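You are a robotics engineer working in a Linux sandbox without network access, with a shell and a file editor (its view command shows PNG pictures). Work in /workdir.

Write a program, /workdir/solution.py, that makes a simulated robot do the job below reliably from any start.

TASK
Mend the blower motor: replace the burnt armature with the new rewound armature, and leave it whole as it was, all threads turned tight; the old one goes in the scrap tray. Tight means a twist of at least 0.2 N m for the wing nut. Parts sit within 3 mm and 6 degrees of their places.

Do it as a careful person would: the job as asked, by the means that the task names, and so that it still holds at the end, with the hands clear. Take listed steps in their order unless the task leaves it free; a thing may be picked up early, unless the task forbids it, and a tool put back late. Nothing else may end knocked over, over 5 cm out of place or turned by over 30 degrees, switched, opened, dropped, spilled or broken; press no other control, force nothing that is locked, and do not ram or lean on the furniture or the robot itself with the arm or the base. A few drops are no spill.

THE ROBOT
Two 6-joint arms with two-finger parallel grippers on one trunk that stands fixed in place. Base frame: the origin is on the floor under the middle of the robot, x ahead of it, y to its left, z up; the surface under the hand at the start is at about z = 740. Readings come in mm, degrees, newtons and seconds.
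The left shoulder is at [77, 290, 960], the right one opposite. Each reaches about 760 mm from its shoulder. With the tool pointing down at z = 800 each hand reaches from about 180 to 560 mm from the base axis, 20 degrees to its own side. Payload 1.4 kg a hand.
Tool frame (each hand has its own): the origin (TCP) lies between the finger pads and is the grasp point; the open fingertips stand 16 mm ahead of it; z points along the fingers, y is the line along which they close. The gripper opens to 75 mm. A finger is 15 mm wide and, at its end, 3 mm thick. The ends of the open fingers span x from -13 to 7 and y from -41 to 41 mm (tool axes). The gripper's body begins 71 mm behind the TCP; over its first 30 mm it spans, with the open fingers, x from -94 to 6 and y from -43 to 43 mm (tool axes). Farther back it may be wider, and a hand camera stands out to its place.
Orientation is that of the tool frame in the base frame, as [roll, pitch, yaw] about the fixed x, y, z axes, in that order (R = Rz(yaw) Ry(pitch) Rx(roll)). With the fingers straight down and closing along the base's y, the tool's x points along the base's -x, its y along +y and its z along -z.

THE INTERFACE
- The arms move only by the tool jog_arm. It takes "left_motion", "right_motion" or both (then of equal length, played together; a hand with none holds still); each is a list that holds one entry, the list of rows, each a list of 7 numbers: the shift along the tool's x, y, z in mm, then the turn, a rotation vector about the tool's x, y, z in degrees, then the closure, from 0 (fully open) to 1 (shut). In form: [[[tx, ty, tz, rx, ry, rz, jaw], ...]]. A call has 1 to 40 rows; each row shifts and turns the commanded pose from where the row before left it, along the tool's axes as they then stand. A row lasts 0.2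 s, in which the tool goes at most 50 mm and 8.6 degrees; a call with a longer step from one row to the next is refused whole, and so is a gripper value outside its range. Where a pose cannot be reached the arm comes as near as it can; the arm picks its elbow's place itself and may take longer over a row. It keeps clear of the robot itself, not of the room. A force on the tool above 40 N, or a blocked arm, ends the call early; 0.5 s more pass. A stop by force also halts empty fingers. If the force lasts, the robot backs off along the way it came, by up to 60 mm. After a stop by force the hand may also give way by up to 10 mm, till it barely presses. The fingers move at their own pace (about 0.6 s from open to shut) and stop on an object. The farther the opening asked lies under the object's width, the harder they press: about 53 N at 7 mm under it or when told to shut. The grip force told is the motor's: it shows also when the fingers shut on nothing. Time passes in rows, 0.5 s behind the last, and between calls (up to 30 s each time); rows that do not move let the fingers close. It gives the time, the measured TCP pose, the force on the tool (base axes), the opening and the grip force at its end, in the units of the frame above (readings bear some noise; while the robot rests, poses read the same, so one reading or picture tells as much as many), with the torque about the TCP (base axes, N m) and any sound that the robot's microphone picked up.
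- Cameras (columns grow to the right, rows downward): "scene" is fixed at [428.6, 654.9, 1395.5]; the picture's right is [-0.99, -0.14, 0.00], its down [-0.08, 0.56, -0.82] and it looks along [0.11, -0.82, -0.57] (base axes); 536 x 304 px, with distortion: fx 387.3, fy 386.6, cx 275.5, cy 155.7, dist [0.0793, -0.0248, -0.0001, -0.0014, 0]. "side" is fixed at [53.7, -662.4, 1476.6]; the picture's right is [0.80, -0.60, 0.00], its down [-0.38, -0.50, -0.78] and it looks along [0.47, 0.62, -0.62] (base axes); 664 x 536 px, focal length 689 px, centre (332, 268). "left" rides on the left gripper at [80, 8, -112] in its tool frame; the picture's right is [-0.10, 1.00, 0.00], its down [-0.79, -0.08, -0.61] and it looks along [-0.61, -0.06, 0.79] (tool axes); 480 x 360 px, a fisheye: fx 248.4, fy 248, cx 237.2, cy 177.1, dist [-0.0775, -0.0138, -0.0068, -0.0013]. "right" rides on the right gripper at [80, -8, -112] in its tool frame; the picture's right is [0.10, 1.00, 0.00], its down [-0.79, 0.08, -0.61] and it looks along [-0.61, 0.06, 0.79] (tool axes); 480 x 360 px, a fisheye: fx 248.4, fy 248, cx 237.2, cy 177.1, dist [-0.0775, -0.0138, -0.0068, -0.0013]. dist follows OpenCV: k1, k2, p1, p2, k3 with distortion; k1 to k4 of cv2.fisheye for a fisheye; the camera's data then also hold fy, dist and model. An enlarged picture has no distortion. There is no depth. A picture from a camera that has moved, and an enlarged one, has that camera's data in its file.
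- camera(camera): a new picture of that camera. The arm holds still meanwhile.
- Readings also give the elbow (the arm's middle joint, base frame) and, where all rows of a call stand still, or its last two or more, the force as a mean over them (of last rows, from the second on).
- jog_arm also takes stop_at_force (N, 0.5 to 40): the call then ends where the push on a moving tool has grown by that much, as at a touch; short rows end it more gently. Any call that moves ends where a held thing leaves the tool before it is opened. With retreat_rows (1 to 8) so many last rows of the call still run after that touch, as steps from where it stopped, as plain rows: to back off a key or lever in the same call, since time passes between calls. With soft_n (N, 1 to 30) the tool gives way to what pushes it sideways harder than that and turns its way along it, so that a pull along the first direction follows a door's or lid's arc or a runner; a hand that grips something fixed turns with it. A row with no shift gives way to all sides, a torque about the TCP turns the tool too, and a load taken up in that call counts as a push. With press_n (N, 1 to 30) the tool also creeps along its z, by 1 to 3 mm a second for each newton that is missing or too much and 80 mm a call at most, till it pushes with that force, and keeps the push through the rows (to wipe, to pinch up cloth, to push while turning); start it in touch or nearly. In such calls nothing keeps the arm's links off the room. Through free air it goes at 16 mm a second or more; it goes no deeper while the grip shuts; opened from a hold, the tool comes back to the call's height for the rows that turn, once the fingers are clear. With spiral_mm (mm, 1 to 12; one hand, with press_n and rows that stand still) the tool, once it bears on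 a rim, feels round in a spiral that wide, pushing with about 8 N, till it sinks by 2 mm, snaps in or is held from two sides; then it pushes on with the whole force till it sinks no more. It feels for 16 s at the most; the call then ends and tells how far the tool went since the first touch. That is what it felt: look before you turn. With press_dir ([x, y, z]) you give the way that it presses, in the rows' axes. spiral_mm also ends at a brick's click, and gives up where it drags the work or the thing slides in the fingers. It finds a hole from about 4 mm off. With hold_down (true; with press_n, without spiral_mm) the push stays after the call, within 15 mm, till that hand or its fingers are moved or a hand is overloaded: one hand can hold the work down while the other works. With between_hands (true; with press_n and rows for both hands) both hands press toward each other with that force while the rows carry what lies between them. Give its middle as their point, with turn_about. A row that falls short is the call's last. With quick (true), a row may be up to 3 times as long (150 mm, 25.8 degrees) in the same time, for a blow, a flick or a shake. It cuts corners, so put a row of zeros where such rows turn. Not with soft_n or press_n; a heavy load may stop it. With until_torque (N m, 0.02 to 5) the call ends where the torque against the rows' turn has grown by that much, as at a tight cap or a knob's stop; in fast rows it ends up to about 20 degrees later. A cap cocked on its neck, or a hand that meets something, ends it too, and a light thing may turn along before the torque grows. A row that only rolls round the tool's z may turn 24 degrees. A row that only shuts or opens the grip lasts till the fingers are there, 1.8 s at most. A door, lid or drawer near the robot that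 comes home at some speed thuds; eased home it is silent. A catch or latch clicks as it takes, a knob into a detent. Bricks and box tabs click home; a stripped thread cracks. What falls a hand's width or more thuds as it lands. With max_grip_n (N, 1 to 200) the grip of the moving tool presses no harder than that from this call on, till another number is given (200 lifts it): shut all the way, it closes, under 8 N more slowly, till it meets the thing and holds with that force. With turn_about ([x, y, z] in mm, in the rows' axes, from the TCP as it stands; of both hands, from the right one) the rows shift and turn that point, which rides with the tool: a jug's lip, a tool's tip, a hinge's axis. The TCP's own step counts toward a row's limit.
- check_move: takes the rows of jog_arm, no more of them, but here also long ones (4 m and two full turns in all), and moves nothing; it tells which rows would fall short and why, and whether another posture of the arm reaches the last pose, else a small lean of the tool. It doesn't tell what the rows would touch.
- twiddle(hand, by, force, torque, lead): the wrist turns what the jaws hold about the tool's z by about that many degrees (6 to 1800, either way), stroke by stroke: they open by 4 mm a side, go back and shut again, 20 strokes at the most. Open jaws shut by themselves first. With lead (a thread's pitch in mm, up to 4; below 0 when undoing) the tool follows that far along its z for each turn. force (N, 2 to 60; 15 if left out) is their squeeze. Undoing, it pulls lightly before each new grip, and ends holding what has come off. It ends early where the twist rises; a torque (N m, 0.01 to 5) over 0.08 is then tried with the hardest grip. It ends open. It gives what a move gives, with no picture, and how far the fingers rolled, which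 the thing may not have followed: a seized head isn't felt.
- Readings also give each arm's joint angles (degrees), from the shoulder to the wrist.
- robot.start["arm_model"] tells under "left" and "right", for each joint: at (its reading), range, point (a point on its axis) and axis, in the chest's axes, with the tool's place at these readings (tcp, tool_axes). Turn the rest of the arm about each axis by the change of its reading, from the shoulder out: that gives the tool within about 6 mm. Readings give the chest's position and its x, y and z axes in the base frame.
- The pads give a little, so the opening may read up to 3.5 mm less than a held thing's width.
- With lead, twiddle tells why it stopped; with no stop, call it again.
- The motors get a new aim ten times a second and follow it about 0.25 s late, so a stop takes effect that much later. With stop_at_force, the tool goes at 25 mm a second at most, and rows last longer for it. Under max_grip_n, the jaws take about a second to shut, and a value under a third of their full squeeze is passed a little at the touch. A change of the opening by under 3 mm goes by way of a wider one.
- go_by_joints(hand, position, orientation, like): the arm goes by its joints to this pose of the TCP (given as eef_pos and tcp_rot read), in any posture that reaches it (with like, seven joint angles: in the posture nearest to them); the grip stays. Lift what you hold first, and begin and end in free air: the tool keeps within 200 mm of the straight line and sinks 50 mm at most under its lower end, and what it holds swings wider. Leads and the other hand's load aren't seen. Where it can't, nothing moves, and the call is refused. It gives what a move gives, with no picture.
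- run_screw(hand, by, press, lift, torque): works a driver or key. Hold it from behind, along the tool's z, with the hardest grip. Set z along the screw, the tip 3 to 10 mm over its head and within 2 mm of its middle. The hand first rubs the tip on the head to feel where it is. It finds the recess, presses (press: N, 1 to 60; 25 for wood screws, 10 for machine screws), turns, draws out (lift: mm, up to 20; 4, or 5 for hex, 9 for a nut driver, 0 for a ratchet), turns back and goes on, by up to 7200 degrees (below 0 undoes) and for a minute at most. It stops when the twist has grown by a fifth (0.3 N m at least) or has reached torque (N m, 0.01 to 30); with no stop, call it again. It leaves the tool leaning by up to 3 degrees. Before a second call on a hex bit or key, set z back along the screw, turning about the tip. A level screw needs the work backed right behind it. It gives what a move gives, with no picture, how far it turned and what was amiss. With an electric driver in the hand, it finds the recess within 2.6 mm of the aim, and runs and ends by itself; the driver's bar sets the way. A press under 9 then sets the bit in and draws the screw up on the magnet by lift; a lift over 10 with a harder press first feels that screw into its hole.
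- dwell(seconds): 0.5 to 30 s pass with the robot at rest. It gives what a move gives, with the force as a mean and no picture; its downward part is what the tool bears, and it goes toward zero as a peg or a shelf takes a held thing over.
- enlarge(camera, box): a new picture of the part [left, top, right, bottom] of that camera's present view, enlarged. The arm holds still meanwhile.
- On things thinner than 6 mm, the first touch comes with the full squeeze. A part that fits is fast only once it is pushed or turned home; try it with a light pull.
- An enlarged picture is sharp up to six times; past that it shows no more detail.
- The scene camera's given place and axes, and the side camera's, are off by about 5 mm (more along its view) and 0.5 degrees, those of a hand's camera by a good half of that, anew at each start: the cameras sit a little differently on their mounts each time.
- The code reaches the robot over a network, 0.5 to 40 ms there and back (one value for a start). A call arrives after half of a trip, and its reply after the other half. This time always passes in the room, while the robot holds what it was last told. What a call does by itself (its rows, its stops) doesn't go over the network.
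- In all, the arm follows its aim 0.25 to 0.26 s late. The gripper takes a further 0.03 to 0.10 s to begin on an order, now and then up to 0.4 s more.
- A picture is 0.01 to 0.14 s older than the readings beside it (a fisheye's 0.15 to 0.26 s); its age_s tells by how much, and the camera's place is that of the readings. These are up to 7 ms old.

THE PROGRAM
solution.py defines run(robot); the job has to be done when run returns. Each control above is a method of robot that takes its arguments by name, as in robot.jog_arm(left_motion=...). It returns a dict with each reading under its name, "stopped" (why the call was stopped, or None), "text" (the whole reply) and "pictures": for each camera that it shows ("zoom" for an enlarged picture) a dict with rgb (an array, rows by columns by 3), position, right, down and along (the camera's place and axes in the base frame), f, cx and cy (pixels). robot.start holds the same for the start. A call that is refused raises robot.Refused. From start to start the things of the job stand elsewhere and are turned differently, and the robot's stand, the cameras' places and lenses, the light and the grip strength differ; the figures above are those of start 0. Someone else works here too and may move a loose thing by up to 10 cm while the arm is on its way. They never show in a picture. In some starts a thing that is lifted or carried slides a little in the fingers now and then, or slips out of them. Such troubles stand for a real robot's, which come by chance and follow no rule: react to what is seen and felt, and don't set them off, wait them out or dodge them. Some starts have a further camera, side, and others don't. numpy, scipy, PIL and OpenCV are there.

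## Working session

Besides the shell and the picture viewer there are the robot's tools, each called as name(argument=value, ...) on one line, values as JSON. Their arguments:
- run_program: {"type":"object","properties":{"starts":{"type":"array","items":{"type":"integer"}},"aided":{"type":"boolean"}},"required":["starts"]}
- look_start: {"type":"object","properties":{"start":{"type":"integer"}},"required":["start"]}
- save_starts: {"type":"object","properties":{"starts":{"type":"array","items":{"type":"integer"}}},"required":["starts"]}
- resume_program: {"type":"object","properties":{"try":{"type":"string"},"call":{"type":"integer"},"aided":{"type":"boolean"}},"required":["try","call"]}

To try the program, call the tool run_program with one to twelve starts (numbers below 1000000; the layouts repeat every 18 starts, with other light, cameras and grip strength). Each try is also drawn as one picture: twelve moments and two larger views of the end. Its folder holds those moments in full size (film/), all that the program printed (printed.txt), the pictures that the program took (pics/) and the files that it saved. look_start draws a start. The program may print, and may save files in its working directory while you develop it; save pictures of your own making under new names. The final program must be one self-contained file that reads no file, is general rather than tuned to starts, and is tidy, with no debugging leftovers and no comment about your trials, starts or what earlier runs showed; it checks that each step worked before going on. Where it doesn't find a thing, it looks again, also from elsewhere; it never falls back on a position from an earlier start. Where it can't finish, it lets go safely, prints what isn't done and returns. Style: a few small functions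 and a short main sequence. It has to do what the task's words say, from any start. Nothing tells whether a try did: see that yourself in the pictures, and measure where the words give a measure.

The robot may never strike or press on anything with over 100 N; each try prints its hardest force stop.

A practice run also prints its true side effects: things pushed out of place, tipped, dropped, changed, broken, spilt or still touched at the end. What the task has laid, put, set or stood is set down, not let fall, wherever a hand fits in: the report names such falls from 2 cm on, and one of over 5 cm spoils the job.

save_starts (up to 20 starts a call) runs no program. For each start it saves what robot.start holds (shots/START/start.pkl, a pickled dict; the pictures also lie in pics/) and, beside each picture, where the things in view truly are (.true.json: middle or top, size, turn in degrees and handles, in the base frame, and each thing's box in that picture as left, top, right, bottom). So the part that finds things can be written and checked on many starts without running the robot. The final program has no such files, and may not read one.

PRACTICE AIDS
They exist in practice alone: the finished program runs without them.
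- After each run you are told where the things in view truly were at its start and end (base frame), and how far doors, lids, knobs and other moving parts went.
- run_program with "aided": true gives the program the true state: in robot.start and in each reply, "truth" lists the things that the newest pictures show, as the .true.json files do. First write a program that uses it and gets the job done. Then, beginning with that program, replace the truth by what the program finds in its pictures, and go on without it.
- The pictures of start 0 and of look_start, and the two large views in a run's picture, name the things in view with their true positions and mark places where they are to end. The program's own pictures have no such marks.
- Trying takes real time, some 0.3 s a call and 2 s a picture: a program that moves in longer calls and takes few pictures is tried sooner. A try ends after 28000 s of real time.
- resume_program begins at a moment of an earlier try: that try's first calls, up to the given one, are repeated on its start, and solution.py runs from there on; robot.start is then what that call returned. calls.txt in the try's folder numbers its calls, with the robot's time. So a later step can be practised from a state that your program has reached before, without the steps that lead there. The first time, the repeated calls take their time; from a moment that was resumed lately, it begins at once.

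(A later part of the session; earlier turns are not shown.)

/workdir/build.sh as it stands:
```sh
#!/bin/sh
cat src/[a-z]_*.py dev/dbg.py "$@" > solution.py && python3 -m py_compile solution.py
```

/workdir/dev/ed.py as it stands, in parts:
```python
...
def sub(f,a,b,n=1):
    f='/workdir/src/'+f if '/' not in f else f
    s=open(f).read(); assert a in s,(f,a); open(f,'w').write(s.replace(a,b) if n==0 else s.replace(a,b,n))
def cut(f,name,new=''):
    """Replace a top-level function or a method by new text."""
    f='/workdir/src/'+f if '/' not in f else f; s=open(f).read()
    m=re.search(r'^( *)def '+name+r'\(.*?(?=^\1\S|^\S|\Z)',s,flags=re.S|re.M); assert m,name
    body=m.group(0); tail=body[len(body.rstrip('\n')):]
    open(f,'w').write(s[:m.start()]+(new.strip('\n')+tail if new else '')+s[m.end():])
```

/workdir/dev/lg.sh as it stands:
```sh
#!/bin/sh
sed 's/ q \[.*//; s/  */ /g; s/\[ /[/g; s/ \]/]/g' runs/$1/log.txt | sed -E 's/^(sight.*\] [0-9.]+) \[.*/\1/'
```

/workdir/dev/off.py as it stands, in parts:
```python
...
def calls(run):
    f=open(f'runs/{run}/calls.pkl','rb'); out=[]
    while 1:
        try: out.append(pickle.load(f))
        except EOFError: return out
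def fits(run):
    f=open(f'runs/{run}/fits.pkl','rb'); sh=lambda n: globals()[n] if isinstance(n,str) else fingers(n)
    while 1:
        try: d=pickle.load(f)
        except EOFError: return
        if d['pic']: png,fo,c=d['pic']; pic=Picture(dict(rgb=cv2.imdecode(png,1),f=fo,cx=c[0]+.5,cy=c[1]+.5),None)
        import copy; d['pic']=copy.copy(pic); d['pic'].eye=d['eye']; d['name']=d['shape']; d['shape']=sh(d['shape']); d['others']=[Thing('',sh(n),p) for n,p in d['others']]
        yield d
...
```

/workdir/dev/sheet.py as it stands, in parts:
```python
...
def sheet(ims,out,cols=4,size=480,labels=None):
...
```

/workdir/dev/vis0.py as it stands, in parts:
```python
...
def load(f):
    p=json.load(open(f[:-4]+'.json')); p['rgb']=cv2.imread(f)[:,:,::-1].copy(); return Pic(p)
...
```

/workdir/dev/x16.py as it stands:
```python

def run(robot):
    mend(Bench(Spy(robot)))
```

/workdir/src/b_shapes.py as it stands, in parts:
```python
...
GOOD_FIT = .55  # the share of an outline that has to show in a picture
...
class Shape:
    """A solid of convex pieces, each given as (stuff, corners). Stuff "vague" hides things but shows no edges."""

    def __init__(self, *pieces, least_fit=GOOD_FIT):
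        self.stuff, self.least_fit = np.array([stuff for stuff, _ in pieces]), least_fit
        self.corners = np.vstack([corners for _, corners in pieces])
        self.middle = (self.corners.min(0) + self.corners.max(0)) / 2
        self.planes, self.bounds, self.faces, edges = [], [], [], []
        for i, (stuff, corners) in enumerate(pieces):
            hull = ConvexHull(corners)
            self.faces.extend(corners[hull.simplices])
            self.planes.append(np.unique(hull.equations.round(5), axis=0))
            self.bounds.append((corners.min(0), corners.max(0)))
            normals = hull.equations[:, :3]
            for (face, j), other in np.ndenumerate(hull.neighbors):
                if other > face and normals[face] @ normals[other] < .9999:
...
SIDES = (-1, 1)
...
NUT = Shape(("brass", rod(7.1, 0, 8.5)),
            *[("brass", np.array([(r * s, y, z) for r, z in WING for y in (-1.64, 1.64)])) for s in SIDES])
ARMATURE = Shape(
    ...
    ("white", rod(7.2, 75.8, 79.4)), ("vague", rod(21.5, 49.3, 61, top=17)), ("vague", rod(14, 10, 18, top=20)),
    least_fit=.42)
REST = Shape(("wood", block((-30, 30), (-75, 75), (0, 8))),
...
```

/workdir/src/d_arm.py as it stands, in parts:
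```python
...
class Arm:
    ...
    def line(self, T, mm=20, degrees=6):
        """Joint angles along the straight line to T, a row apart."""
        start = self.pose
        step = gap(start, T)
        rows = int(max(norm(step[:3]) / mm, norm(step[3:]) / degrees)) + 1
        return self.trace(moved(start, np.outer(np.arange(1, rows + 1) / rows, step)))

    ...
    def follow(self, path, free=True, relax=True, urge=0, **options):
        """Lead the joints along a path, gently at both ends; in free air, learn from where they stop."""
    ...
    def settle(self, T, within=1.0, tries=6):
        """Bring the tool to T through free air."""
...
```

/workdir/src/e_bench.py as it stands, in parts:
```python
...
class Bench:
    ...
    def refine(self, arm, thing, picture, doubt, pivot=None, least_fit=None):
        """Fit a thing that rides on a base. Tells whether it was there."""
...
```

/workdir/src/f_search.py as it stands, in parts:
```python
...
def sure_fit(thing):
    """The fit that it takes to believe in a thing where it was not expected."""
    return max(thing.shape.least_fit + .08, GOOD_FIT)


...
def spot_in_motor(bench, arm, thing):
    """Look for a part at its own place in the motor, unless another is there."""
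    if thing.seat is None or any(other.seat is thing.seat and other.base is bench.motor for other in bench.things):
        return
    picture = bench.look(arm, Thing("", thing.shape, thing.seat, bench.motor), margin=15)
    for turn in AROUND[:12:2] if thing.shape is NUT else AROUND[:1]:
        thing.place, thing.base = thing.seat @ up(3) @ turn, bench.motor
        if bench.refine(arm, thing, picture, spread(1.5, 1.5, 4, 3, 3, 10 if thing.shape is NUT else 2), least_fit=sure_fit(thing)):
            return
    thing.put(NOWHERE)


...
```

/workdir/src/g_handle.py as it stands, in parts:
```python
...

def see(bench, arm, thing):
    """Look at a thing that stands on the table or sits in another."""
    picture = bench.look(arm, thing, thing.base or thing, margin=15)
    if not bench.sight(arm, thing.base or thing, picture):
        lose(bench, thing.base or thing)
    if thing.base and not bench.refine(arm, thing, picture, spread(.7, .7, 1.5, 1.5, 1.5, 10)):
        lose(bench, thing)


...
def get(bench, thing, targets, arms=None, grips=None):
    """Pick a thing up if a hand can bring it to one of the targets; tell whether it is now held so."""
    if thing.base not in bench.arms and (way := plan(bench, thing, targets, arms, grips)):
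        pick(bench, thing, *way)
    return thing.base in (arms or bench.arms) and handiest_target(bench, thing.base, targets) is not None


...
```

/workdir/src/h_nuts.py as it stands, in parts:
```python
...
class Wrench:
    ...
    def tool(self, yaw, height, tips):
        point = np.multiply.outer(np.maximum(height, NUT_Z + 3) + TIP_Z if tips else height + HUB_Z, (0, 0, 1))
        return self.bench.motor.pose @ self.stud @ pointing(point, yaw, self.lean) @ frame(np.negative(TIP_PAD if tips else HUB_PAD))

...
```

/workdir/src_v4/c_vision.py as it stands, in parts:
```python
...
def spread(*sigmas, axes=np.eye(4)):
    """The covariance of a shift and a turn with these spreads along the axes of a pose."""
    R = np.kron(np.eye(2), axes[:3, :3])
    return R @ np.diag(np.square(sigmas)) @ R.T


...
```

```bash
cd /workdir; ls runs/043_start70 | tr '\n' ' '; sh dev/lg.sh 043_start70 | grep -v "stops so far" | sed -n '1,26p;150,175p' | cut -c1-330; cat dev/sheet.py
```

```text
calls.pkl calls.txt film film.png fits.pkl log.txt pics printed.txt solution.py start0.pkl trouble202.pkl trouble247.pkl trouble267.pkl trouble287.pkl trouble309.pkl v001_refine.jpg v002_refine.jpg v003_refine.jpg v004_refine.jpg v005_refine.jpg v006_refine.jpg v007_wide_wing_nut.jpg v008_spot.jpg v009_miss.jpg v010_refine.jpg v011_refine.jpg v012_refine.jpg v013_refine.jpg v014_refine.jpg v015_refine.jpg v016_wide_wing_nut.jpg v017_spot.jpg v018_refine.jpg v019_refine.jpg v020_miss.jpg v021_refine.jpg v022_refine.jpg v023_refine.jpg v024_refine.jpg v025_refine.jpg v026_refine.jpg v027_wide_wing_nut.jpg v028_spot.jpg v029_miss.jpg v030_refine.jpg v031_refine.jpg v032_refine.jpg v033_refine.jpg v034_refine.jpg v035_refine.jpg v036_wide_wing_nut.jpg v037_spot.jpg v038_miss.jpg v039_refine.jpg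 v040_refine.jpg v041_refine.jpg v042_refine.jpg v043_refine.jpg v044_refine.jpg v045_wide_wing_nut.jpg v046_spot.jpg v047_refine.jpg v048_refine.jpg v049_refine.jpg v050_refine.jpg v051_refine.jpg v052_refine.jpg v053_refine.jpg v054_refine.jpg v055_wide_wing_nut.jpg v056_spot.jpg v057_refine.jpg v058_refine.jpg v059_refine.jpg v060_refine.jpg v061_refine.jpg v062_refine.jpg v063_refine.jpg v064_refine.jpg v065_wide_wing_nut.jpg v066_spot.jpg v067_refine.jpg v068_refine.jpg v069_refine.jpg v070_refine.jpg v071_refine.jpg v072_refine.jpg v073_refine.jpg v074_wide_wing_nut.jpg v075_refine.jpg v076_refine.jpg v077_refine.jpg v078_refine.jpg v079_refine.jpg v080_refine.jpg v081_wide_wing_nut.jpg v082_refine.jpg v083_refine.jpg v084_refine.jpg v085_refine.jpg v086_refine.jpg v087_refine.jpg v088_wide_wing_nut.jpg v089_spot.jpg v090_miss.jpg v091_refine.jpg v092_refine.jpg v093_refine.jpg v094_refine.jpg v095_refine.jpg v096_refine.jpg v097_wide_wing_nut.jpg v098_refine.jpg v099_refine.jpg v100_refine.jpg v101_refine.jpg v102_refine.jpg v103_refine.jpg v104_wide_wing_nut.jpg v105_spot.jpg v106_refine.jpg v107_refine.jpg v108_refine.jpg v109_refine.jpg v110_refine.jpg v111_refine.jpg v112_refine.jpg v113_refine.jpg v114_wide_wing_nut.jpg v115_spot.jpg v116_refine.jpg v117_refine.jpg v118_refine.jpg v119_refine.jpg v120_refine.jpg v121_refine.jpg v122_refine.jpg v123_wide_wing_nut.jpg v124_spot.jpg v125_refine.jpg v126_refine.jpg v127_refine.jpg v128_refine.jpg v129_refine.jpg v130_refine.jpg v131_refine.jpg v132_wide_wing_nut.jpg v133_spot.jpg v134_refine.jpg v135_refine.jpg v136_refine.jpg v137_refine.jpg v138_refine.jpg v139_refine.jpg v140_refine.jpg v141_wide_wing_nut.jpg v142_spot.jpg v143_refine.jpg v144_refine.jpg v145_refine.jpg v146_refine.jpg v147_refine.jpg v148_refine.jpg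 v149_wide_wing_nut.jpg v150_refine.jpg v151_refine.jpg v152_refine.jpg v153_refine.jpg v154_refine.jpg v155_refine.jpg v156_wide_wing_nut.jpg v157_spot.jpg v158_miss.jpg v159_refine.jpg v160_refine.jpg v161_refine.jpg v162_refine.jpg v163_refine.jpg v164_refine.jpg v165_wide_wing_nut.jpg v166_refine.jpg v167_refine.jpg v168_refine.jpg v169_refine.jpg v170_refine.jpg v171_refine.jpg v172_wide_wing_nut.jpg v173_spot.jpg v174_refine.jpg v175_refine.jpg v176_refine.jpg v177_refine.jpg v178_refine.jpg v179_refine.jpg v180_refine.jpg v181_refine.jpg v182_wide_wing_nut.jpg v183_spot.jpg v184_refine.jpg v185_refine.jpg v186_refine.jpg v187_refine.jpg v188_refine.jpg v189_refine.jpg v190_wide_wing_nut.jpg v191_refine.jpg v192_refine.jpg v193_refine.jpg v194_refine.jpg v195_refine.jpg v196_refine.jpg v197_wide_wing_nut.jpg v198_spot.jpg v199_refine.jpg travel left [380. 90. 990.] level [891. 891.] spare 5.0 [25. 25.]
sight motor [0.08 -0.35 1.57 -0.15 0.22 -0.14] 0.83
sight scrap tray [-0.49 0.19 -0.55 0.09 -0.19 0.02] 0.79
sight rest [0.79 -0.23 -0.01 -0.02 0.09 0.06] 0.76
sight new armature [0.37 1. -1.16 -0.22 -0.28 0.5] 0.67
sight wing nut [-0.27 0.01 -0.02 -0.01 0.06 0.12] 0.58
refine wing nut [-2.68 1.92 0.04 -0.47 -1.22 -12.98] 0.32 place [0. 46. 102. 0. 0. 90.]
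refine wing nut [-2.74 1.62 -3.16 -0.9 -1.42 -10.06] 0.15 place [0. 46. 102. 0. 0. 120.]
refine wing nut [-0.66 -0.39 -5.87 0.41 -0.3 -0.41] 0.14 place [0. 46. 102. 0. 0. 150.]
refine wing nut [-0.18 -0.82 -6.04 1.41 -0.65 14.26] 0.27 place [0. 46. 102. 0. 0. 180.]
refine wing nut [-2.48 0.9 -7.2 -1.39 -0.6 15.47] 0.25 place [0. 46. 102. -0. -0. -150.]
refine wing nut [-3.3 1.86 -3.22 -0.02 -0.07 7.92] 0.32 place [0. 46. 102. -0. -0. -120.]
hunches wing nut [[340, 376]] [0.18]
 turns [(14, 0.81), (5, 0.79), (25, 0.57), (47, 0.57), (13, 0.55)] in view True 1
sight wing nut [3.06 -3.91 -5.06 0.85 0.93 -0.16] 0.82
sight wing nut [0.7 -0.67 -0.94 0.14 0.27 -0.11] 0.84
found wing nut [339.56 375.65 745.87] [-0.71 0.52 -0.48] -126.0
plan wing nut None
plan wing nut None
plan wing nut None
plan wing nut None
plan wing nut None
plan wing nut ('left', np.float64(30.9), 'lean', 1)
travel left [330.05 351.05 803.95] level [891. 891.] spare 2.0 [25. 13.52]
sight wing nut [-2.16 -2.94 0.96 0.07 -0.04 0.13] 0.38
TROUBLE 202 the wing nut is not where it was
plan wing nut None
plan wing nut ('left', np.float64(29.0), 'lean', 118)
travel left [336.1 374.91 801.8] level [891. 891.] spare 2.2 [25. 22.22]
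sight wing nut [0.29 0.45 0.46 -1.05 1.01 0.26] 0.8
sight wing nut [0.34 -0.43 -0.35 0.03 0.3 -0.18] 0.56
#309 616s STOPPED stopped in row 3 (left hand): the force on the tool passed its limit at 40 N (the readings are from after the stop); the commanded pose is now the measured one at [336.38 374.84 759.79] F [-0.4, 0.5, 0.6] M [0.05, -0.01, 0.01] o 47.5 0.1
TROUBLE 309 the left arm stopped in row 3 (left hand): the force on the tool passed its limit at 40 N (the readings are from after the stop); the commanded pose is now the measured one
DUMP trouble309.pkl 309
travel left [380. 90. 990.] level [891. 891.] spare 2.0 [7.45 25.]
sight motor [-0.21 -0.31 1.21 -0.17 0.2 -0.04] 0.85
sight scrap tray [-0.13 -0.15 -0.61 0.09 -0.1 0.03] 0.81
sight rest [0.49 -0.14 -0.06 -0.01 0.08 0.01] 0.75
sight new armature [-0.4 0.49 -0.78 -0.13 -0.16 -0.17] 0.68
sight wing nut [-0.15 0.26 0.11 0.04 0.01 -0.08] 0.91
sight wing nut [0.06 -0.35 -0.35 0.1 0.01 0.02] 0.81
plan wing nut None
plan wing nut None
plan wing nut None
plan wing nut None
plan wing nut ('left', np.float64(29.0), 'lean', 118)
travel left [336. 374.64 801.8] level [891. 891.] spare 2.2 [25. 22.19]
sight wing nut [-0.07 0.74 0.6 -0.41 0.18 -0.07] 0.77
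sight wing nut [1.12 -0.84 -1.62 0.4 0.4 -0.32] 0.56
#332 658s at grip at [336.08 375.77 760.25] [0.19 1.2 3.42 0.09 0.05 -0.02] F [-0.5, -0.6, 3.9] M [0.06, 0.03, 0.01] o 47.5 0.1
#333 660s shut at [336.39 376.07 760.35] [0.49 1.51 3.52 0.14 0.03 -0.11] F [-2.5, -0.2, 1.6] M [-0.01, -0.06, 0.0] o 30.4 51.3
#334 663s lifted at [337.26 377. 777.28] [0.87 0.92 -3.07 -0.09 -0.27 0.05] F [0.5, -0.6, -0.4] M [-0.01, -0.04, 0.01] o 30.4 51.4
import cv2,numpy as np,sys,glob
def sheet(ims,out,cols=4,size=480,labels=None):
    cells=[]
    for i,im in enumerate(ims):
        lab=labels[i] if labels else None
        if isinstance(im,str):
            lab=lab or im.split('/')[-1][:-4]; im=cv2.imread(im)
        k=size/max(im.shape[:2]); im=cv2.resize(im,None,fx=k,fy=k,interpolation=cv2.INTER_AREA if k<1 else cv2.INTER_CUBIC)
        c=np.zeros((size,size,3),np.uint8); c[:im.shape[0],:im.shape[1]]=im[:size,:size]
        if lab: cv2.putText(c,str(lab),(3,14),0,.5,(0,255,255),1)
        cells.append(c)
    while len(cells)%cols: cells.append(np.zeros((size,size,3),np.uint8))
    cv2.imwrite(out,np.vstack([np.hstack(cells[i:i+cols]) for i in range(0,len(cells),cols)]))
if __name__=='__main__':
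    d=sys.argv[1]; cols=int(sys.argv[2]); size=int(sys.argv[3])
    fs=[f for n in sys.argv[4:] for f in sorted(glob.glob(f'{d}/pics/{int(n):03d}_*.png'))]
    sheet(fs,'my/a.png',cols,size)
```

```bash
cd /workdir; D=runs/043_start70; python3 -c "
import sys; sys.path.insert(0,'dev')
from sheet import sheet
sheet(['$D/v008_spot.jpg','$D/v009_miss.jpg','$D/v020_miss.jpg','$D/v029_miss.jpg','$D/v038_miss.jpg','$D/v090_miss.jpg'],'my/a.png',3,520)"; python3 - <<'E'
import pickle,numpy as np
np.set_printoptions(precision=2,suppress=True,linewidth=200)
f=open('/workdir/runs/043_start70/calls.pkl','rb'); C=[]
try:
    while 1: C.append(pickle.load(f))
except EOFError: pass
for i,(n,kw,r) in enumerate(C):
    if r['stopped']:
        for j in range(i-4,i+2):
            n,kw,r=C[j]
            print(j,n,np.array(r['left_eef_pos']),r['left_force'],r['left_joint angles'],r['stopped'])
            if n=='jog_arm': print(np.array(kw['left_motion'][0]))
E
```

```text
Traceback (most recent call last):
  File "<stdin>", line 11, in <module>
KeyError: 'left_eef_pos'
```

View /workdir/my/a.png

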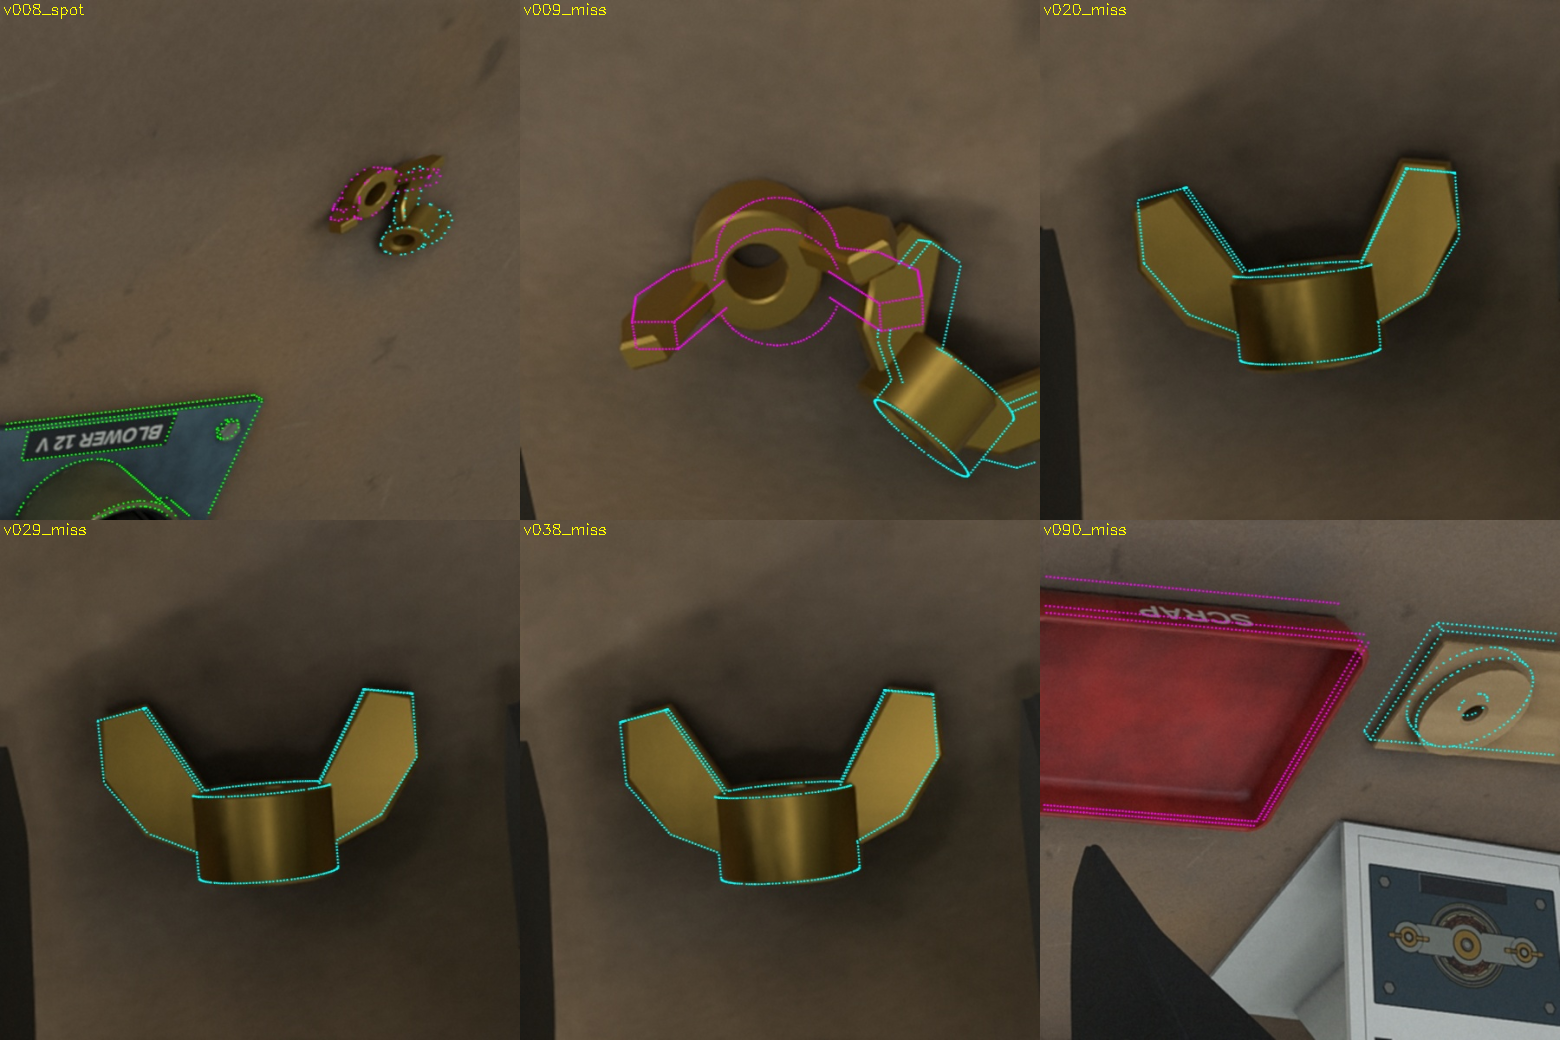

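```bash
cd /workdir; python3 - <<'E'
import pickle,numpy as np
np.set_printoptions(precision=2,suppress=True,linewidth=200)
f=open('/workdir/runs/043_start70/calls.pkl','rb'); C=[]
try:
    while 1: C.append(pickle.load(f))
except EOFError: pass
for i,(n,kw,r) in enumerate(C):
    if r.get('stopped'):
        for j in range(i-6,i+2):
            n,kw,r=C[j]
            if 'left_eef_pos' not in r: print(j,n); continue
            print(j,n,np.array(r['left_eef_pos']),r['left_force'],r['left_joint angles'],r['stopped'])
            if n=='jog_arm': print(np.array(kw['left_motion'][0])[:,:6].sum(0), len(kw['left_motion'][0]))
E
grep -i "hardest\|force" runs/043_start70/printed.txt | head; sh dev/lg.sh 043_start70 | grep "at grip\|shut" | cut -c1-200
```

```text
118 jog_arm [330.5 374.1 798.1] [0.5, -0.6, -0.6] [-9.5, 24.2, 0.0, 120.1, 36.9, 91.1, -34.2] None
[-3.6   0.37 91.19  0.21  0.06 -0.08] 12
119 dwell [330.5 374.1 798.1] [0.3, 0.8, -1.1] [-9.5, 24.1, 0.0, 120.1, 36.9, 91.1, -34.2] None
120 enlarge
121 jog_arm [331.9 374.8 764.1] [-0.4, -0.1, -0.6] [-9.9, 30.3, 0.0, 120.6, 30.9, 90.8, -34.4] None
[-1.37  0.42 34.59  0.92  0.41 -0.37] 10
122 dwell [332.  374.8 764.1] [-0.7, -1.1, -0.1] [-9.9, 30.3, 0.0, 120.6, 30.9, 90.8, -34.4] None
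123 enlarge
124 jog_arm [331.5 374.4 756.6] [0.4, 0.1, 1.2] [-9.7, 31.5, 0.0, 121.0, 29.3, 90.9, -34.1] stopped in row 3 (left hand): the force on the tool passed its limit at 40 N (the readings are from after the stop); the commanded pose is now the measured one
[-0.36 -0.66 10.43  0.05  0.15  0.07] 4
125 dwell [331.6 374.4 756.6] [-0.4, 0.5, 0.6] [-9.7, 31.5, 0.0, 121.0, 29.3, 90.9, -34.1] None
Trouble: the left arm stopped in row 3 (left hand): the force on the tool passed its limit at 40 N (the readings are from after the stop); the commanded pose is now the measured one.
#224 451s at grip at [328.53 349.45 761.1] [-0.33 0.56 -0.11 -0.09 -0.04 0.13] F [0.9, -0.6, 0.4] M [-0.02, 0.03, 0.0] o 48.0 0.0
#225 453s shut at [328.43 349.24 761.09] [-0.43 0.35 -0.12 -0.05 -0. 0.1] F [0.7, -0.2, -0.6] M [-0.03, 0.02, -0.01] o 30.6 50.9
#332 658s at grip at [336.08 375.77 760.25] [0.19 1.2 3.42 0.09 0.05 -0.02] F [-0.5, -0.6, 3.9] M [0.06, 0.03, 0.01] o 47.5 0.1
#333 660s shut at [336.39 376.07 760.35] [0.49 1.51 3.52 0.14 0.03 -0.11] F [-2.5, -0.2, 1.6] M [-0.01, -0.06, 0.0] o 30.4 51.3
#372 739s at grip at [326.71 391.75 757.66] [2.41 2.54 1.44 0.33 -0.59 0.17] F [-1.5, -0.7, 2.2] M [0.04, 0.0, 0.01] o 48.4 0.0
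#373 740s shut at [326.83 391.57 757.46] [2.52 2.36 1.24 0.18 -0.63 0.09] F [-0.3, -0.7, 1.6] M [0.02, 0.06, -0.03] o 30.6 51.2
#410 809s at grip at [334.4 376.25 759.02] [-2. -0.22 0.46 -0.04 0.37 0.35] F [0.3, 0.7, 1.8] M [0.07, 0.04, 0.03] o 47.5 0.0
#411 810s shut at [334.22 375.94 759.21] [-2.18 -0.52 0.66 -0.18 0.47 0.34] F [0.6, 0.1, -0.2] M [-0.01, 0.0, 0.03] o 30.7 51.2
#487 912s at grip at [298.18 382.92 761.37] [1.09 0.01 3.46 0.2 -0.06 0.08] F [2.4, -0.4, 3.1] M [0.1, -0.04, -0.04] o 47.5 0.1
#488 914s shut at [298.23 383.41 761.27] [1.15 0.49 3.36 0.58 -0.14 -0.16] F [1.8, 0.1, 1.0] M [0.0, 0.0, 0.03] o 30.6 51.0
#520 976s at grip at [327.11 378.32 758.5] [0.21 0.27 -0.08 0. 0. -0.11] F [-0.4, 1.0, 0.7] M [-0.01, -0.02, 0.03] o 47.6 0.3
#521 977s shut at [327.68 378.93 758.51] [0.79 0.88 -0.07 -0.03 -0.12 -0.11] F [-0.5, -0.3, 1.1] M [-0.02, 0.0, 0.01] o 30.6 50.9
#549 1020s at grip at [327.25 383.66 758.75] [-0.14 0.9 0.2 0.05 0.08 0.14] F [-1.8, -0.1, 0.5] M [0.02, 0.0, 0.04] o 47.6 0.1
#550 1022s shut at [327.93 384.56 759.07] [0.54 1.8 0.51 0.18 0.08 0.23] F [-1.4, -0.6, 0.3] M [-0.02, 0.02, -0.04] o 30.6 51.3
#579 1067s at grip at [329.03 382.4 759.] [0.49 0.46 0.44 0.33 0.07 -0.15] F [-1.7, -0.6, 0.0] M [0.05, 0.0, -0.01] o 47.6 0.2
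#580 1069s shut at [329.32 382.2 758.98] [0.78 0.26 0.43 0.43 0.03 -0.2] F [0.3, -0.2, -0.2] M [-0.04, 0.01, -0.02] o 30.6 50.5
#655 1176s at grip at [296.12 385.55 761.6] [1.52 1.23 3.79 0.23 -0.35 -0.07] F [3.3, 0.1, 3.4] M [-0.09, -0.06, 0.05] o 47.5 0.0
#656 1178s shut at [295.73 384.84 761.63] [1.14 0.52 3.82 0.08 -0.37 0.05] F [1.5, -0.3, 0.3] M [-0.01, 0.02, 0.05] o 30.6 50.5
#710 1277s at grip at [326.64 390.83 758.59] [-0.15 0.22 0.1 0.07 -0.19 0.03] F [-0.3, 0.2, 0.9] M [0.05, 0.0, -0.01] o 47.5 0.0
#711 1278s shut at [326.55 390.83 758.58] [-0.25 0.21 0.1 0.07 -0.18 0.03] F [-1.3, -0.2, -0.1] M [0.0, -0.01, -0.02] o 30.6 51.2
```

```bash
cd /workdir; sh dev/lg.sh 043_start70 | grep -v "stops so far" | grep -n "sight scrap\|found\|travel.* 990" | cut -c1-130 | sed -n '18,70p'
```

```text
184:travel left [380. 90. 990.] level [891. 891.] spare 5.0 [25. 25.]
186:sight scrap tray [-0.35 0.14 -0.12 -0.03 -0.11 -0.] 0.8
200:found wing nut [331.73 379.28 747.16] [-0.58 0.82 0.01] -145.0
217:travel left [380. 90. 990.] level [891. 891.] spare 2.0 [9.32 25.]
219:sight scrap tray [0.29 -0.54 -1.1 0.2 -0.05 0.14] 0.77
233:found wing nut [337.19 376.78 748.75] [0. 0. 1.] 57.0
244:travel left [380. 90. 990.] level [891. 891.] spare 5.0 [25. 25.]
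246:sight scrap tray [0.26 -0.43 -1.05 0.19 -0.04 0.11] 0.79
258:travel right [380. -90. 990.] level [990. 990.] spare 5.0 [25. 25.]
261:sight scrap tray [0.04 0.96 -1.4 0.09 -0.34 -0.03] 0.77
272:travel left [380. 280. 990.] level [990. 990.] spare 5.0 [25. 25.]
285:travel right [380. -280. 990.] level [990. 990.] spare 5.0 [25. 25.]
287:sight scrap tray [1.79 4.64 -3.56 0.04 -0.85 -0.22] 0.72
296:travel left [290. 180. 990.] level [990. 990.] spare 5.0 [25. 25.]
298:sight scrap tray [0.04 -0.6 -0.18 -0.05 0.05 -0.01] 0.78
312:found wing nut [292.91 383.02 746.93] [1. 0. -0.02] 90.0
330:travel left [380. 90. 990.] level [891. 891.] spare 1.3 [19.82 25.]
332:sight scrap tray [-0.32 0.44 0.29 -0.13 -0.05 -0.05] 0.78
346:found wing nut [327.06 379.69 748.75] [0. -0. 1.] 150.0
357:travel left [380. 90. 990.] level [891. 891.] spare 5.0 [25. 25.]
359:sight scrap tray [-0.24 0.07 -0.49 0.06 -0.08 0.] 0.79
373:found wing nut [327.97 383.75 748.75] [-0. 0. 1.] 120.0
384:travel left [380. 90. 990.] level [916. 916.] spare 5.0 [25. 25.]
386:sight scrap tray [-0.14 -0.05 -0.53 0.09 -0.05 0.02] 0.77
400:found wing nut [328.44 383.72 748.75] [0. -0. 1.] 170.0
411:travel left [380. 90. 990.] level [891. 891.] spare 2.0 [15.7 25.]
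413:sight scrap tray [-0.31 0.13 -0.32 0.02 -0.09 0.01] 0.79
426:travel right [380. -90. 990.] level [990. 990.] spare 5.0 [25. 25.]
428:sight scrap tray [-0.4 1.16 -0.59 0. -0.31 -0.01] 0.82
439:travel left [380. 280. 990.] level [990. 990.] spare 5.0 [25. 25.]
451:travel left [270. 300. 1020.] level [990. 990.] spare 5.0 [25. 25.]
452:travel right [380. -280. 990.] level [990. 990.] spare 5.0 [25. 25.]
454:sight scrap tray [-0.05 0.16 -0.74 -0.13 -0.25 -0.16] 0.71
463:travel left [290. 180. 990.] level [990. 990.] spare 5.0 [25. 25.]
465:sight scrap tray [0.24 -0.46 -0.01 -0.09 0.12 -0.01] 0.76
479:found wing nut [288.9 384.44 746.92] [1. 0.01 -0.02] 91.0
497:travel left [380. 90. 990.] level [891. 891.] spare 1.8 [21.83 25.]
499:sight scrap tray [-0.55 0.47 0.24 -0.1 -0.09 -0.06] 0.78
512:travel right [380. -90. 990.] level [990. 990.] spare 5.0 [25. 25.]
514:sight scrap tray [-0.18 0.96 -0.48 -0.01 -0.29 0.01] 0.83
524:travel right [270. -300. 1020.] level [990. 990.] spare 5.0 [25. 25.]
525:travel left [380. 280. 990.] level [990. 990.] spare 5.0 [25. 25.]
539:found wing nut [327.69 389.99 748.73] [-0. 0. 1.] 30.0
```

```bash
cd /workdir; sh dev/lg.sh 043_start70 | grep -v "stops so far" | sed -n '272,300p' | cut -c1-170
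```

```text
travel left [380. 280. 990.] level [990. 990.] spare 5.0 [25. 25.]
sight motor [0.13 -1.51 -0.8 0.18 0.26 -0.06] 0.86
sight rest [0.58 -0.2 0.11 -0. 0.12 -0.07] 0.8
sight new armature [-0.17 -1.65 0.3 -0.22 0.2 0.15] 0.66
refine wing nut [-2.32 4.86 -4.58 0.63 -1.23 0.53] 0.15 place [0. 46. 102. 0. 0. 90.]
refine wing nut [-0.88 -2.12 -5.63 -0.42 -3.8 14.76] 0.17 place [0. 46. 102. 0. 0. 120.]
refine wing nut [0.88 -0.39 3.2 -3.62 2.03 31.01] 0.17 place [0. 46. 102. 0. 0. 150.]
refine wing nut [-1.94 4.57 -5.62 0.63 1.97 17.25] 0.26 place [0. 46. 102. 0. 0. 180.]
refine wing nut [-2.03 5.01 -4.66 2.12 -3.6 3.95] 0.23 place [0. 46. 102. -0. -0. -150.]
refine wing nut [-2.08 4.99 -4.45 1.29 -5.74 -12.85] 0.3 place [0. 46. 102. -0. -0. -120.]
hunches wing nut [[292, 384]] [0.17]
 turns [(0, 0.0), (1, 0.0), (2, 0.0), (3, 0.0), (4, 0.0)] in view False 40
travel left [270. 300. 1020.] level [989. 989.] spare 5.0 [25. 25.]
travel right [380. -280. 990.] level [990. 990.] spare 5.0 [25. 25.]
sight motor [0.93 -0.78 3.61 0.48 -1.09 0.16] 0
sight scrap tray [1.79 4.64 -3.56 0.04 -0.85 -0.22] 0.72
refine wing nut [0.19 -0.2 2.56 0.31 -1.61 3.62] 0 place [0. 46. 102. 0. 0. 90.]
refine wing nut [0.19 -0.2 2.56 0.31 -1.61 3.62] 0 place [0. 46. 102. 0. 0. 120.]
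refine wing nut [0.19 -0.2 2.56 0.31 -1.61 3.62] 0 place [0. 46. 102. 0. 0. 150.]
refine wing nut [0.19 -0.2 2.56 0.31 -1.61 3.62] 0 place [0. 46. 102. 0. 0. 180.]
refine wing nut [0.19 -0.2 2.56 0.31 -1.61 3.62] 0 place [0. 46. 102. -0. -0. -150.]
refine wing nut [0.19 -0.2 2.56 0.31 -1.61 3.62] 0 place [0. 46. 102. -0. -0. -120.]
hunches wing nut [] []
travel right [270. -300. 1020.] level [992. 992.] spare 5.0 [25. 25.]
travel left [290. 180. 990.] level [990. 990.] spare 5.0 [25. 25.]
sight motor [-0.25 2. -0.71 0.14 -0.16 -0.] 0.88
sight scrap tray [0.04 -0.6 -0.18 -0.05 0.05 -0.01] 0.78
sight rest [0.13 -0.11 0. 0.02 -0.02 0.03] 0.8
sight new armature [0.82 -0.05 -0.77 -0.23 -0.1 -0.03] 0.66
```

```bash
cd /workdir; export PYTHONPATH=$PYTHONPATH:dev; cat dev/ed.py; grep -n "sure_fit\|GOOD_FIT" src/*.py dev/dry.py dev/off.py | cut -c1-170; python3 -m pyflakes --version; python3 -m pycodestyle --version
```

```text
import re
def sub(f,a,b,n=1):
    f='/workdir/src/'+f if '/' not in f else f
    s=open(f).read(); assert a in s,(f,a); open(f,'w').write(s.replace(a,b) if n==0 else s.replace(a,b,n))
def cut(f,name,new=''):
    """Replace a top-level function or a method by new text."""
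    f='/workdir/src/'+f if '/' not in f else f; s=open(f).read()
    m=re.search(r'^( *)def '+name+r'\(.*?(?=^\1\S|^\S|\Z)',s,flags=re.S|re.M); assert m,name
    body=m.group(0); tail=body[len(body.rstrip('\n')):]
    open(f,'w').write(s[:m.start()]+(new.strip('\n')+tail if new else '')+s[m.end():])
src/b_shapes.py:5:GOOD_FIT = .55  # the share of an outline that has to show in a picture
src/b_shapes.py:22:    def __init__(self, *pieces, least_fit=GOOD_FIT):
src/e_bench.py:89:        if score >= GOOD_FIT:
src/f_search.py:35:def sure_fit(thing):
src/f_search.py:37:    return max(thing.shape.least_fit + .08, GOOD_FIT)
src/f_search.py:105:        found = (score >= sure_fit(thing) and in_view(picture, thing, arm.hand) and room > -8
src/f_search.py:121:        if bench.refine(arm, thing, picture, spread(1.5, 1.5, 4, 3, 3, 10 if thing.shape is NUT else 2), least_fit=sure_fit(thing)):
python3.13: No module named pyflakes
python3.13: No module named pycodestyle
```

```bash
cd /workdir; export PYTHONPATH=$PYTHONPATH:dev; python3 - <<'E'
from ed import *
sub('b_shapes.py','''GOOD_FIT = .55  # the share of an outline that has to show in a picture
''','')
sub('b_shapes.py','''    """A solid of convex pieces, each given as (stuff, corners). Stuff "vague" hides things but shows no edges."""

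    def __init__(self, *pieces, least_fit=GOOD_FIT):
        self.stuff, self.least_fit = np.array([stuff for stuff, _ in pieces]), least_fit
''','''    """A solid of convex pieces, each given as (stuff, corners). Stuff "vague" hides things but shows no edges.

    A picture has to show the share least_fit of its outline where it is expected, and sure_fit elsewhere."""

    def __init__(self, *pieces, least_fit=.55, sure_fit=.63):
        self.stuff, self.least_fit, self.sure_fit = np.array([stuff for stuff, _ in pieces]), least_fit, sure_fit
''')
sub('b_shapes.py','''for y in (-1.64, 1.64)])) for s in SIDES])''','''for y in (-1.64, 1.64)])) for s in SIDES],
            least_fit=.45)''')
sub('b_shapes.py','least_fit=.42)','least_fit=.42, sure_fit=.55)')
sub('e_bench.py','score >= GOOD_FIT','score >= tips.shape.least_fit')
cut('f_search.py','sure_fit')
sub('f_search.py','score >= sure_fit(thing)','score >= thing.shape.sure_fit')
sub('f_search.py','''        if bench.refine(arm, thing, picture, spread(1.5, 1.5, 4, 3, 3, 10 if thing.shape is NUT else 2), least_fit=sure_fit(thing)):''',
'''        doubt = spread(1.5, 1.5, 4, 3, 3, 10 if thing.shape is NUT else 2)
        if bench.refine(arm, thing, picture, doubt, least_fit=thing.shape.sure_fit):''')
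sub('g_handle.py','''    see(bench, arm, thing)
    arm.settle(tool(), 1.2)''','''    see(bench, arm, thing)
    arm.follow(arm.line(tool(), 4))
    arm.settle(tool(), 1.2)''')
E
sed -n 28,40p src/f_search.py; python3 - <<'E'
import pickle,glob,numpy as np,collections
# nut scores by caller over recent whole runs
S=collections.defaultdict(list)
for d in sorted(glob.glob('/workdir/runs/03[5-9]_*')+glob.glob('/workdir/runs/040_*')):
    try: f=open(d+'/fits.pkl','rb')
    except: continue
    try:
        while 1:
            r=pickle.load(f)
            S[(r['shape'] if isinstance(r['shape'],str) else 'fingers',r['who'])].append(r['score'])
    except EOFError: pass
for k,v in sorted(S.items()): print(k,len(v),np.percentile(v,[0,2,10,50,100]).round(2))
E
```

```text
    "burnt armature": Looks((-1.1, -.1, -.2), 45, 18, np.r_[AROUND[:1], tilted(90, 106)]),
    "brush bridge": Looks((-.2, 0, .6), 14, 9, AROUND[:12]),
    "wing nut": Looks((-.2, 0, .6), 8, 9, np.r_[AROUND[:12:2], tilted(NUT_TOPPLED, 90), tilted(90) @ spin(20), tilted(90) @ spin(-20)])}
LOOKOUTS = [(380, 90, 10), (380, 280, 10), (290, 180, 5), (440, 180, 20)]
HUNCH = spread(14, 14, 14, 4, 4, 9)


def park(bench, arm):
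    home = pointing((270, 300 * arm.outward, 1020), 0, 10)
    if norm(gap(arm.pose, home)) > 30:
        bench.travel(arm, home)


('ARMATURE', 'refine<<genexpr>') 31 [0.57 0.6  0.64 0.73 0.89]
('ARMATURE', 'refine<check_hold') 55 [0.51 0.59 0.65 0.74 0.9 ]
('ARMATURE', 'refine<see') 51 [0.6  0.64 0.67 0.77 0.9 ]
('ARMATURE', 'refine<spot_in_motor') 18 [0.   0.03 0.09 0.18 0.28]
('ARMATURE', 'sight<overlook') 103 [0.51 0.61 0.67 0.72 0.89]
('ARMATURE', 'sight<see') 34 [0.54 0.56 0.58 0.68 0.8 ]
('ARMATURE', 'sight<spot') 72 [0.12 0.53 0.61 0.7  0.87]
('ARMATURE', 'spot<take_stock') 1000 [0.   0.   0.23 0.36 0.89]
('BRIDGE', 'refine<<genexpr>') 30 [0.75 0.75 0.76 0.8  0.93]
('BRIDGE', 'refine<check_hold') 53 [0.68 0.74 0.82 0.91 0.98]
('BRIDGE', 'refine<see') 52 [0.8  0.8  0.82 0.91 0.99]
('BRIDGE', 'refine<spot_in_motor') 21 [0.   0.   0.   0.26 0.56]
('BRIDGE', 'sight<overlook') 24 [0.84 0.85 0.88 0.93 0.97]
('BRIDGE', 'sight<see') 50 [0.04 0.37 0.77 0.88 0.99]
('BRIDGE', 'sight<spot') 18 [0.08 0.09 0.12 0.15 0.95]
('BRIDGE', 'spot<take_stock') 408 [0.   0.   0.   0.11 0.98]
('NUT', 'refine<<genexpr>') 54 [0.71 0.72 0.76 0.85 0.97]
('NUT', 'refine<check_hold') 109 [0.75 0.76 0.81 0.88 0.97]
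('NUT', 'refine<see') 358 [0.38 0.79 0.84 0.89 0.99]
('NUT', 'refine<spot_in_motor') 316 [0.   0.   0.   0.08 0.86]
('NUT', 'sight<overlook') 171 [0.19 0.76 0.79 0.86 0.96]
('NUT', 'sight<see') 93 [0.71 0.74 0.77 0.84 0.88]
('NUT', 'sight<spot') 23 [0.29 0.3  0.32 0.39 0.91]
('NUT', 'spot<take_stock') 126 [0.   0.   0.24 0.33 0.93]
('REST', 'sight<overlook') 179 [0.72 0.74 0.75 0.79 0.91]
('REST', 'sight<spot') 36 [0.67 0.67 0.69 0.73 0.84]
('REST', 'spot<take_stock') 216 [0.21 0.23 0.25 0.35 0.84]
('STATOR', 'sight<aim') 187 [0.   0.   0.78 0.88 1.  ]
('STATOR', 'sight<overlook') 211 [0.   0.   0.73 0.87 0.93]
('STATOR', 'sight<see') 461 [0.76 0.79 0.82 0.88 0.97]
('STATOR', 'sight<spot') 38 [0.26 0.32 0.78 0.85 0.92]
('STATOR', 'spot<take_stock') 480 [0.19 0.2  0.23 0.33 0.9 ]
('TRAY', 'sight<aim') 18 [0.62 0.63 0.66 0.71 0.91]
('TRAY', 'sight<overlook') 147 [0.69 0.7  0.74 0.78 0.9 ]
('TRAY', 'sight<spot') 36 [0.69 0.71 0.73 0.76 0.82]
('TRAY', 'spot<take_stock') 360 [0.   0.   0.15 0.44 0.86]
('fingers', 'calibrate<overlook') 31 [0.65 0.65 0.67 0.75 0.93]
```

```bash
cd /workdir; export PYTHONPATH=$PYTHONPATH:dev; ./build.sh dev/x16.py && echo built; cp -r src src_v5
```

```text
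built
```

run_program(starts=[70,75,80,83,84,88])

```text
start 70: the program ran to its end; ended at 1261 s after 663 calls; force stops 0; side effects: none; picture: runs/044_start70/film.png
truly, at the start (base frame, mm): rewound armature middle [349.0, 164.0, 796.0], turned -117.0 degrees; brush bridge middle [447.0, 270.0, 831.0], turned -90.0 degrees; wing nut middle [447.0, 316.0, 848.0], turned -90.0 degrees; wing nut middle [447.0, 224.0, 848.0], turned -90.0 degrees; burnt armature middle [447.0, 270.0, 806.0], turned -90.0 degrees; scrap top [465.0, -150.0, 744.0], turned -90.0 degrees; scrap tray middle [465.0, -150.0, 755.0], turned -90.0 degrees; leaflet middle [640.0, 191.0, 873.0], turned -95.0 degrees
truly, at the end (base frame, mm): rewound armature middle [447.0, 270.0, 806.0], turned -118.0 degrees; brush bridge middle [447.0, 270.0, 831.0], turned -90.0 degrees; wing nut middle [447.0, 316.0, 848.0], turned -138.0 degrees; wing nut middle [447.0, 224.0, 848.0], turned -134.0 degrees; burnt armature middle [467.0, -125.0, 767.0], turned -31.0 degrees; scrap top [465.0, -150.0, 744.0], turned -90.0 degrees; scrap tray middle [465.0, -150.0, 755.0], turned -90.0 degrees; leaflet middle [640.0, 191.0, 873.0], turned -95.0 degrees
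Trouble: missed the wing nut.
Trouble: the wing nut is not where it was.
The motor is mended.

start 75: the program ran to its end; ended at 1175 s after 634 calls; force stops 0; side effects: none; picture: runs/044_start75/film.png
truly, at the start (base frame, mm): rewound armature middle [549.0, 120.0, 796.0], turned 142.0 degrees; brush bridge middle [447.0, 170.0, 831.0], turned -90.0 degrees; wing nut middle [447.0, 216.0, 848.0], turned -90.0 degrees; wing nut middle [447.0, 124.0, 848.0], turned -90.0 degrees; burnt armature middle [447.0, 170.0, 806.0], turned -90.0 degrees; scrap top [465.0, -250.0, 744.0], turned -90.0 degrees; scrap tray middle [465.0, -250.0, 755.0], turned -90.0 degrees
truly, at the end (base frame, mm): rewound armature middle [447.0, 170.0, 806.0], turned 142.0 degrees; brush bridge middle [447.0, 169.0, 831.0], turned -90.0 degrees; wing nut middle [447.0, 216.0, 848.0], turned -126.0 degrees; wing nut middle [447.0, 124.0, 848.0], turned -126.0 degrees; burnt armature middle [477.0, -270.0, 767.0], turned -144.0 degrees; scrap top [465.0, -250.0, 744.0], turned -90.0 degrees; scrap tray middle [465.0, -250.0, 755.0], turned -90.0 degrees
The motor is mended.

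start 80: the program ran to its end; ended at 1107 s after 575 calls; force stops 0; side effects: none; picture: runs/044_start80/film.png
truly, at the start (base frame, mm): rewound armature middle [619.0, 113.0, 796.0], turned -133.0 degrees; brush bridge middle [497.0, 270.0, 831.0], turned -90.0 degrees; wing nut middle [497.0, 316.0, 848.0], turned -90.0 degrees; wing nut middle [497.0, 224.0, 848.0], turned -90.0 degrees; burnt armature middle [497.0, 270.0, 806.0], turned -90.0 degrees; scrap top [515.0, -150.0, 744.0], turned -90.0 degrees; scrap tray middle [515.0, -150.0, 755.0], turned -90.0 degrees
truly, at the end (base frame, mm): rewound armature middle [497.0, 270.0, 806.0], turned -136.0 degrees; brush bridge middle [498.0, 269.0, 831.0], turned -90.0 degrees; wing nut middle [497.0, 316.0, 848.0], turned -123.0 degrees; wing nut middle [497.0, 224.0, 848.0], turned -133.0 degrees; burnt armature middle [530.0, -128.0, 767.0], turned -21.0 degrees; scrap top [515.0, -150.0, 744.0], turned -90.0 degrees; scrap tray middle [515.0, -150.0, 755.0], turned -90.0 degrees
The motor is mended.

start 83: the program ran to its end; ended at 1126 s after 589 calls; force stops 0; side effects: none; picture: runs/044_start83/film.png
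truly, at the start (base frame, mm): rewound armature middle [582.0, 69.0, 796.0], turned 36.0 degrees; brush bridge middle [447.0, 270.0, 831.0], turned -90.0 degrees; wing nut middle [447.0, 316.0, 848.0], turned -90.0 degrees; wing nut middle [447.0, 224.0, 848.0], turned -90.0 degrees; burnt armature middle [447.0, 270.0, 806.0], turned -90.0 degrees; scrap top [465.0, -150.0, 744.0], turned -90.0 degrees; scrap tray middle [465.0, -150.0, 755.0], turned -90.0 degrees
truly, at the end (base frame, mm): rewound armature middle [447.0, 270.0, 806.0], turned 31.0 degrees; brush bridge middle [447.0, 269.0, 831.0], turned -90.0 degrees; wing nut middle [447.0, 316.0, 848.0], turned -118.0 degrees; wing nut middle [447.0, 224.0, 848.0], turned -130.0 degrees; burnt armature middle [495.0, -140.0, 767.0], turned -2.0 degrees; scrap top [465.0, -150.0, 744.0], turned -90.0 degrees; scrap tray middle [465.0, -150.0, 755.0], turned -90.0 degrees
The motor is mended.

start 84: the program ran to its end; ended at 1153 s after 604 calls; force stops 0; side effects: none; picture: runs/044_start84/film.png
truly, at the start (base frame, mm): rewound armature middle [602.0, 147.0, 796.0], turned 112.0 degrees; brush bridge middle [497.0, 220.0, 831.0], turned -90.0 degrees; wing nut middle [497.0, 266.0, 848.0], turned -90.0 degrees; wing nut middle [497.0, 174.0, 848.0], turned -90.0 degrees; burnt armature middle [497.0, 220.0, 806.0], turned -90.0 degrees; scrap top [515.0, -200.0, 744.0], turned -90.0 degrees; scrap tray middle [515.0, -200.0, 755.0], turned -90.0 degrees
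truly, at the end (base frame, mm): rewound armature middle [497.0, 220.0, 806.0], turned 119.0 degrees; brush bridge middle [497.0, 220.0, 831.0], turned -90.0 degrees; wing nut middle [497.0, 266.0, 848.0], turned -126.0 degrees; wing nut middle [497.0, 174.0, 848.0], turned -126.0 degrees; burnt armature middle [518.0, -185.0, 767.0], turned 36.0 degrees; scrap top [515.0, -200.0, 744.0], turned -90.0 degrees; scrap tray middle [515.0, -200.0, 755.0], turned -90.0 degrees
Trouble: the wing nut is not where it was.
Trouble: the left arm cannot follow a path.
The motor is mended.

start 88: the program ran to its end; ended at 1136 s after 587 calls; force stops 0; side effects: none; picture: runs/044_start88/film.png
truly, at the start (base frame, mm): rewound armature middle [349.0, 164.0, 796.0], turned -117.0 degrees; brush bridge middle [447.0, 270.0, 831.0], turned -90.0 degrees; wing nut middle [447.0, 316.0, 848.0], turned -90.0 degrees; wing nut middle [447.0, 224.0, 848.0], turned -90.0 degrees; burnt armature middle [447.0, 270.0, 806.0], turned -90.0 degrees; scrap top [465.0, -150.0, 744.0], turned -90.0 degrees; scrap tray middle [465.0, -150.0, 755.0], turned -90.0 degrees; leaflet middle [640.0, 191.0, 873.0], turned -95.0 degrees
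truly, at the end (base frame, mm): rewound armature middle [447.0, 270.0, 806.0], turned -113.0 degrees; brush bridge middle [448.0, 270.0, 831.0], turned -90.0 degrees; wing nut middle [447.0, 316.0, 848.0], turned -122.0 degrees; wing nut middle [447.0, 224.0, 848.0], turned -134.0 degrees; burnt armature middle [479.0, -131.0, 767.0], turned -22.0 degrees; scrap top [465.0, -150.0, 744.0], turned -90.0 degrees; scrap tray middle [465.0, -150.0, 755.0], turned -90.0 degrees; leaflet middle [640.0, 191.0, 873.0], turned -95.0 degrees
The motor is mended.
```

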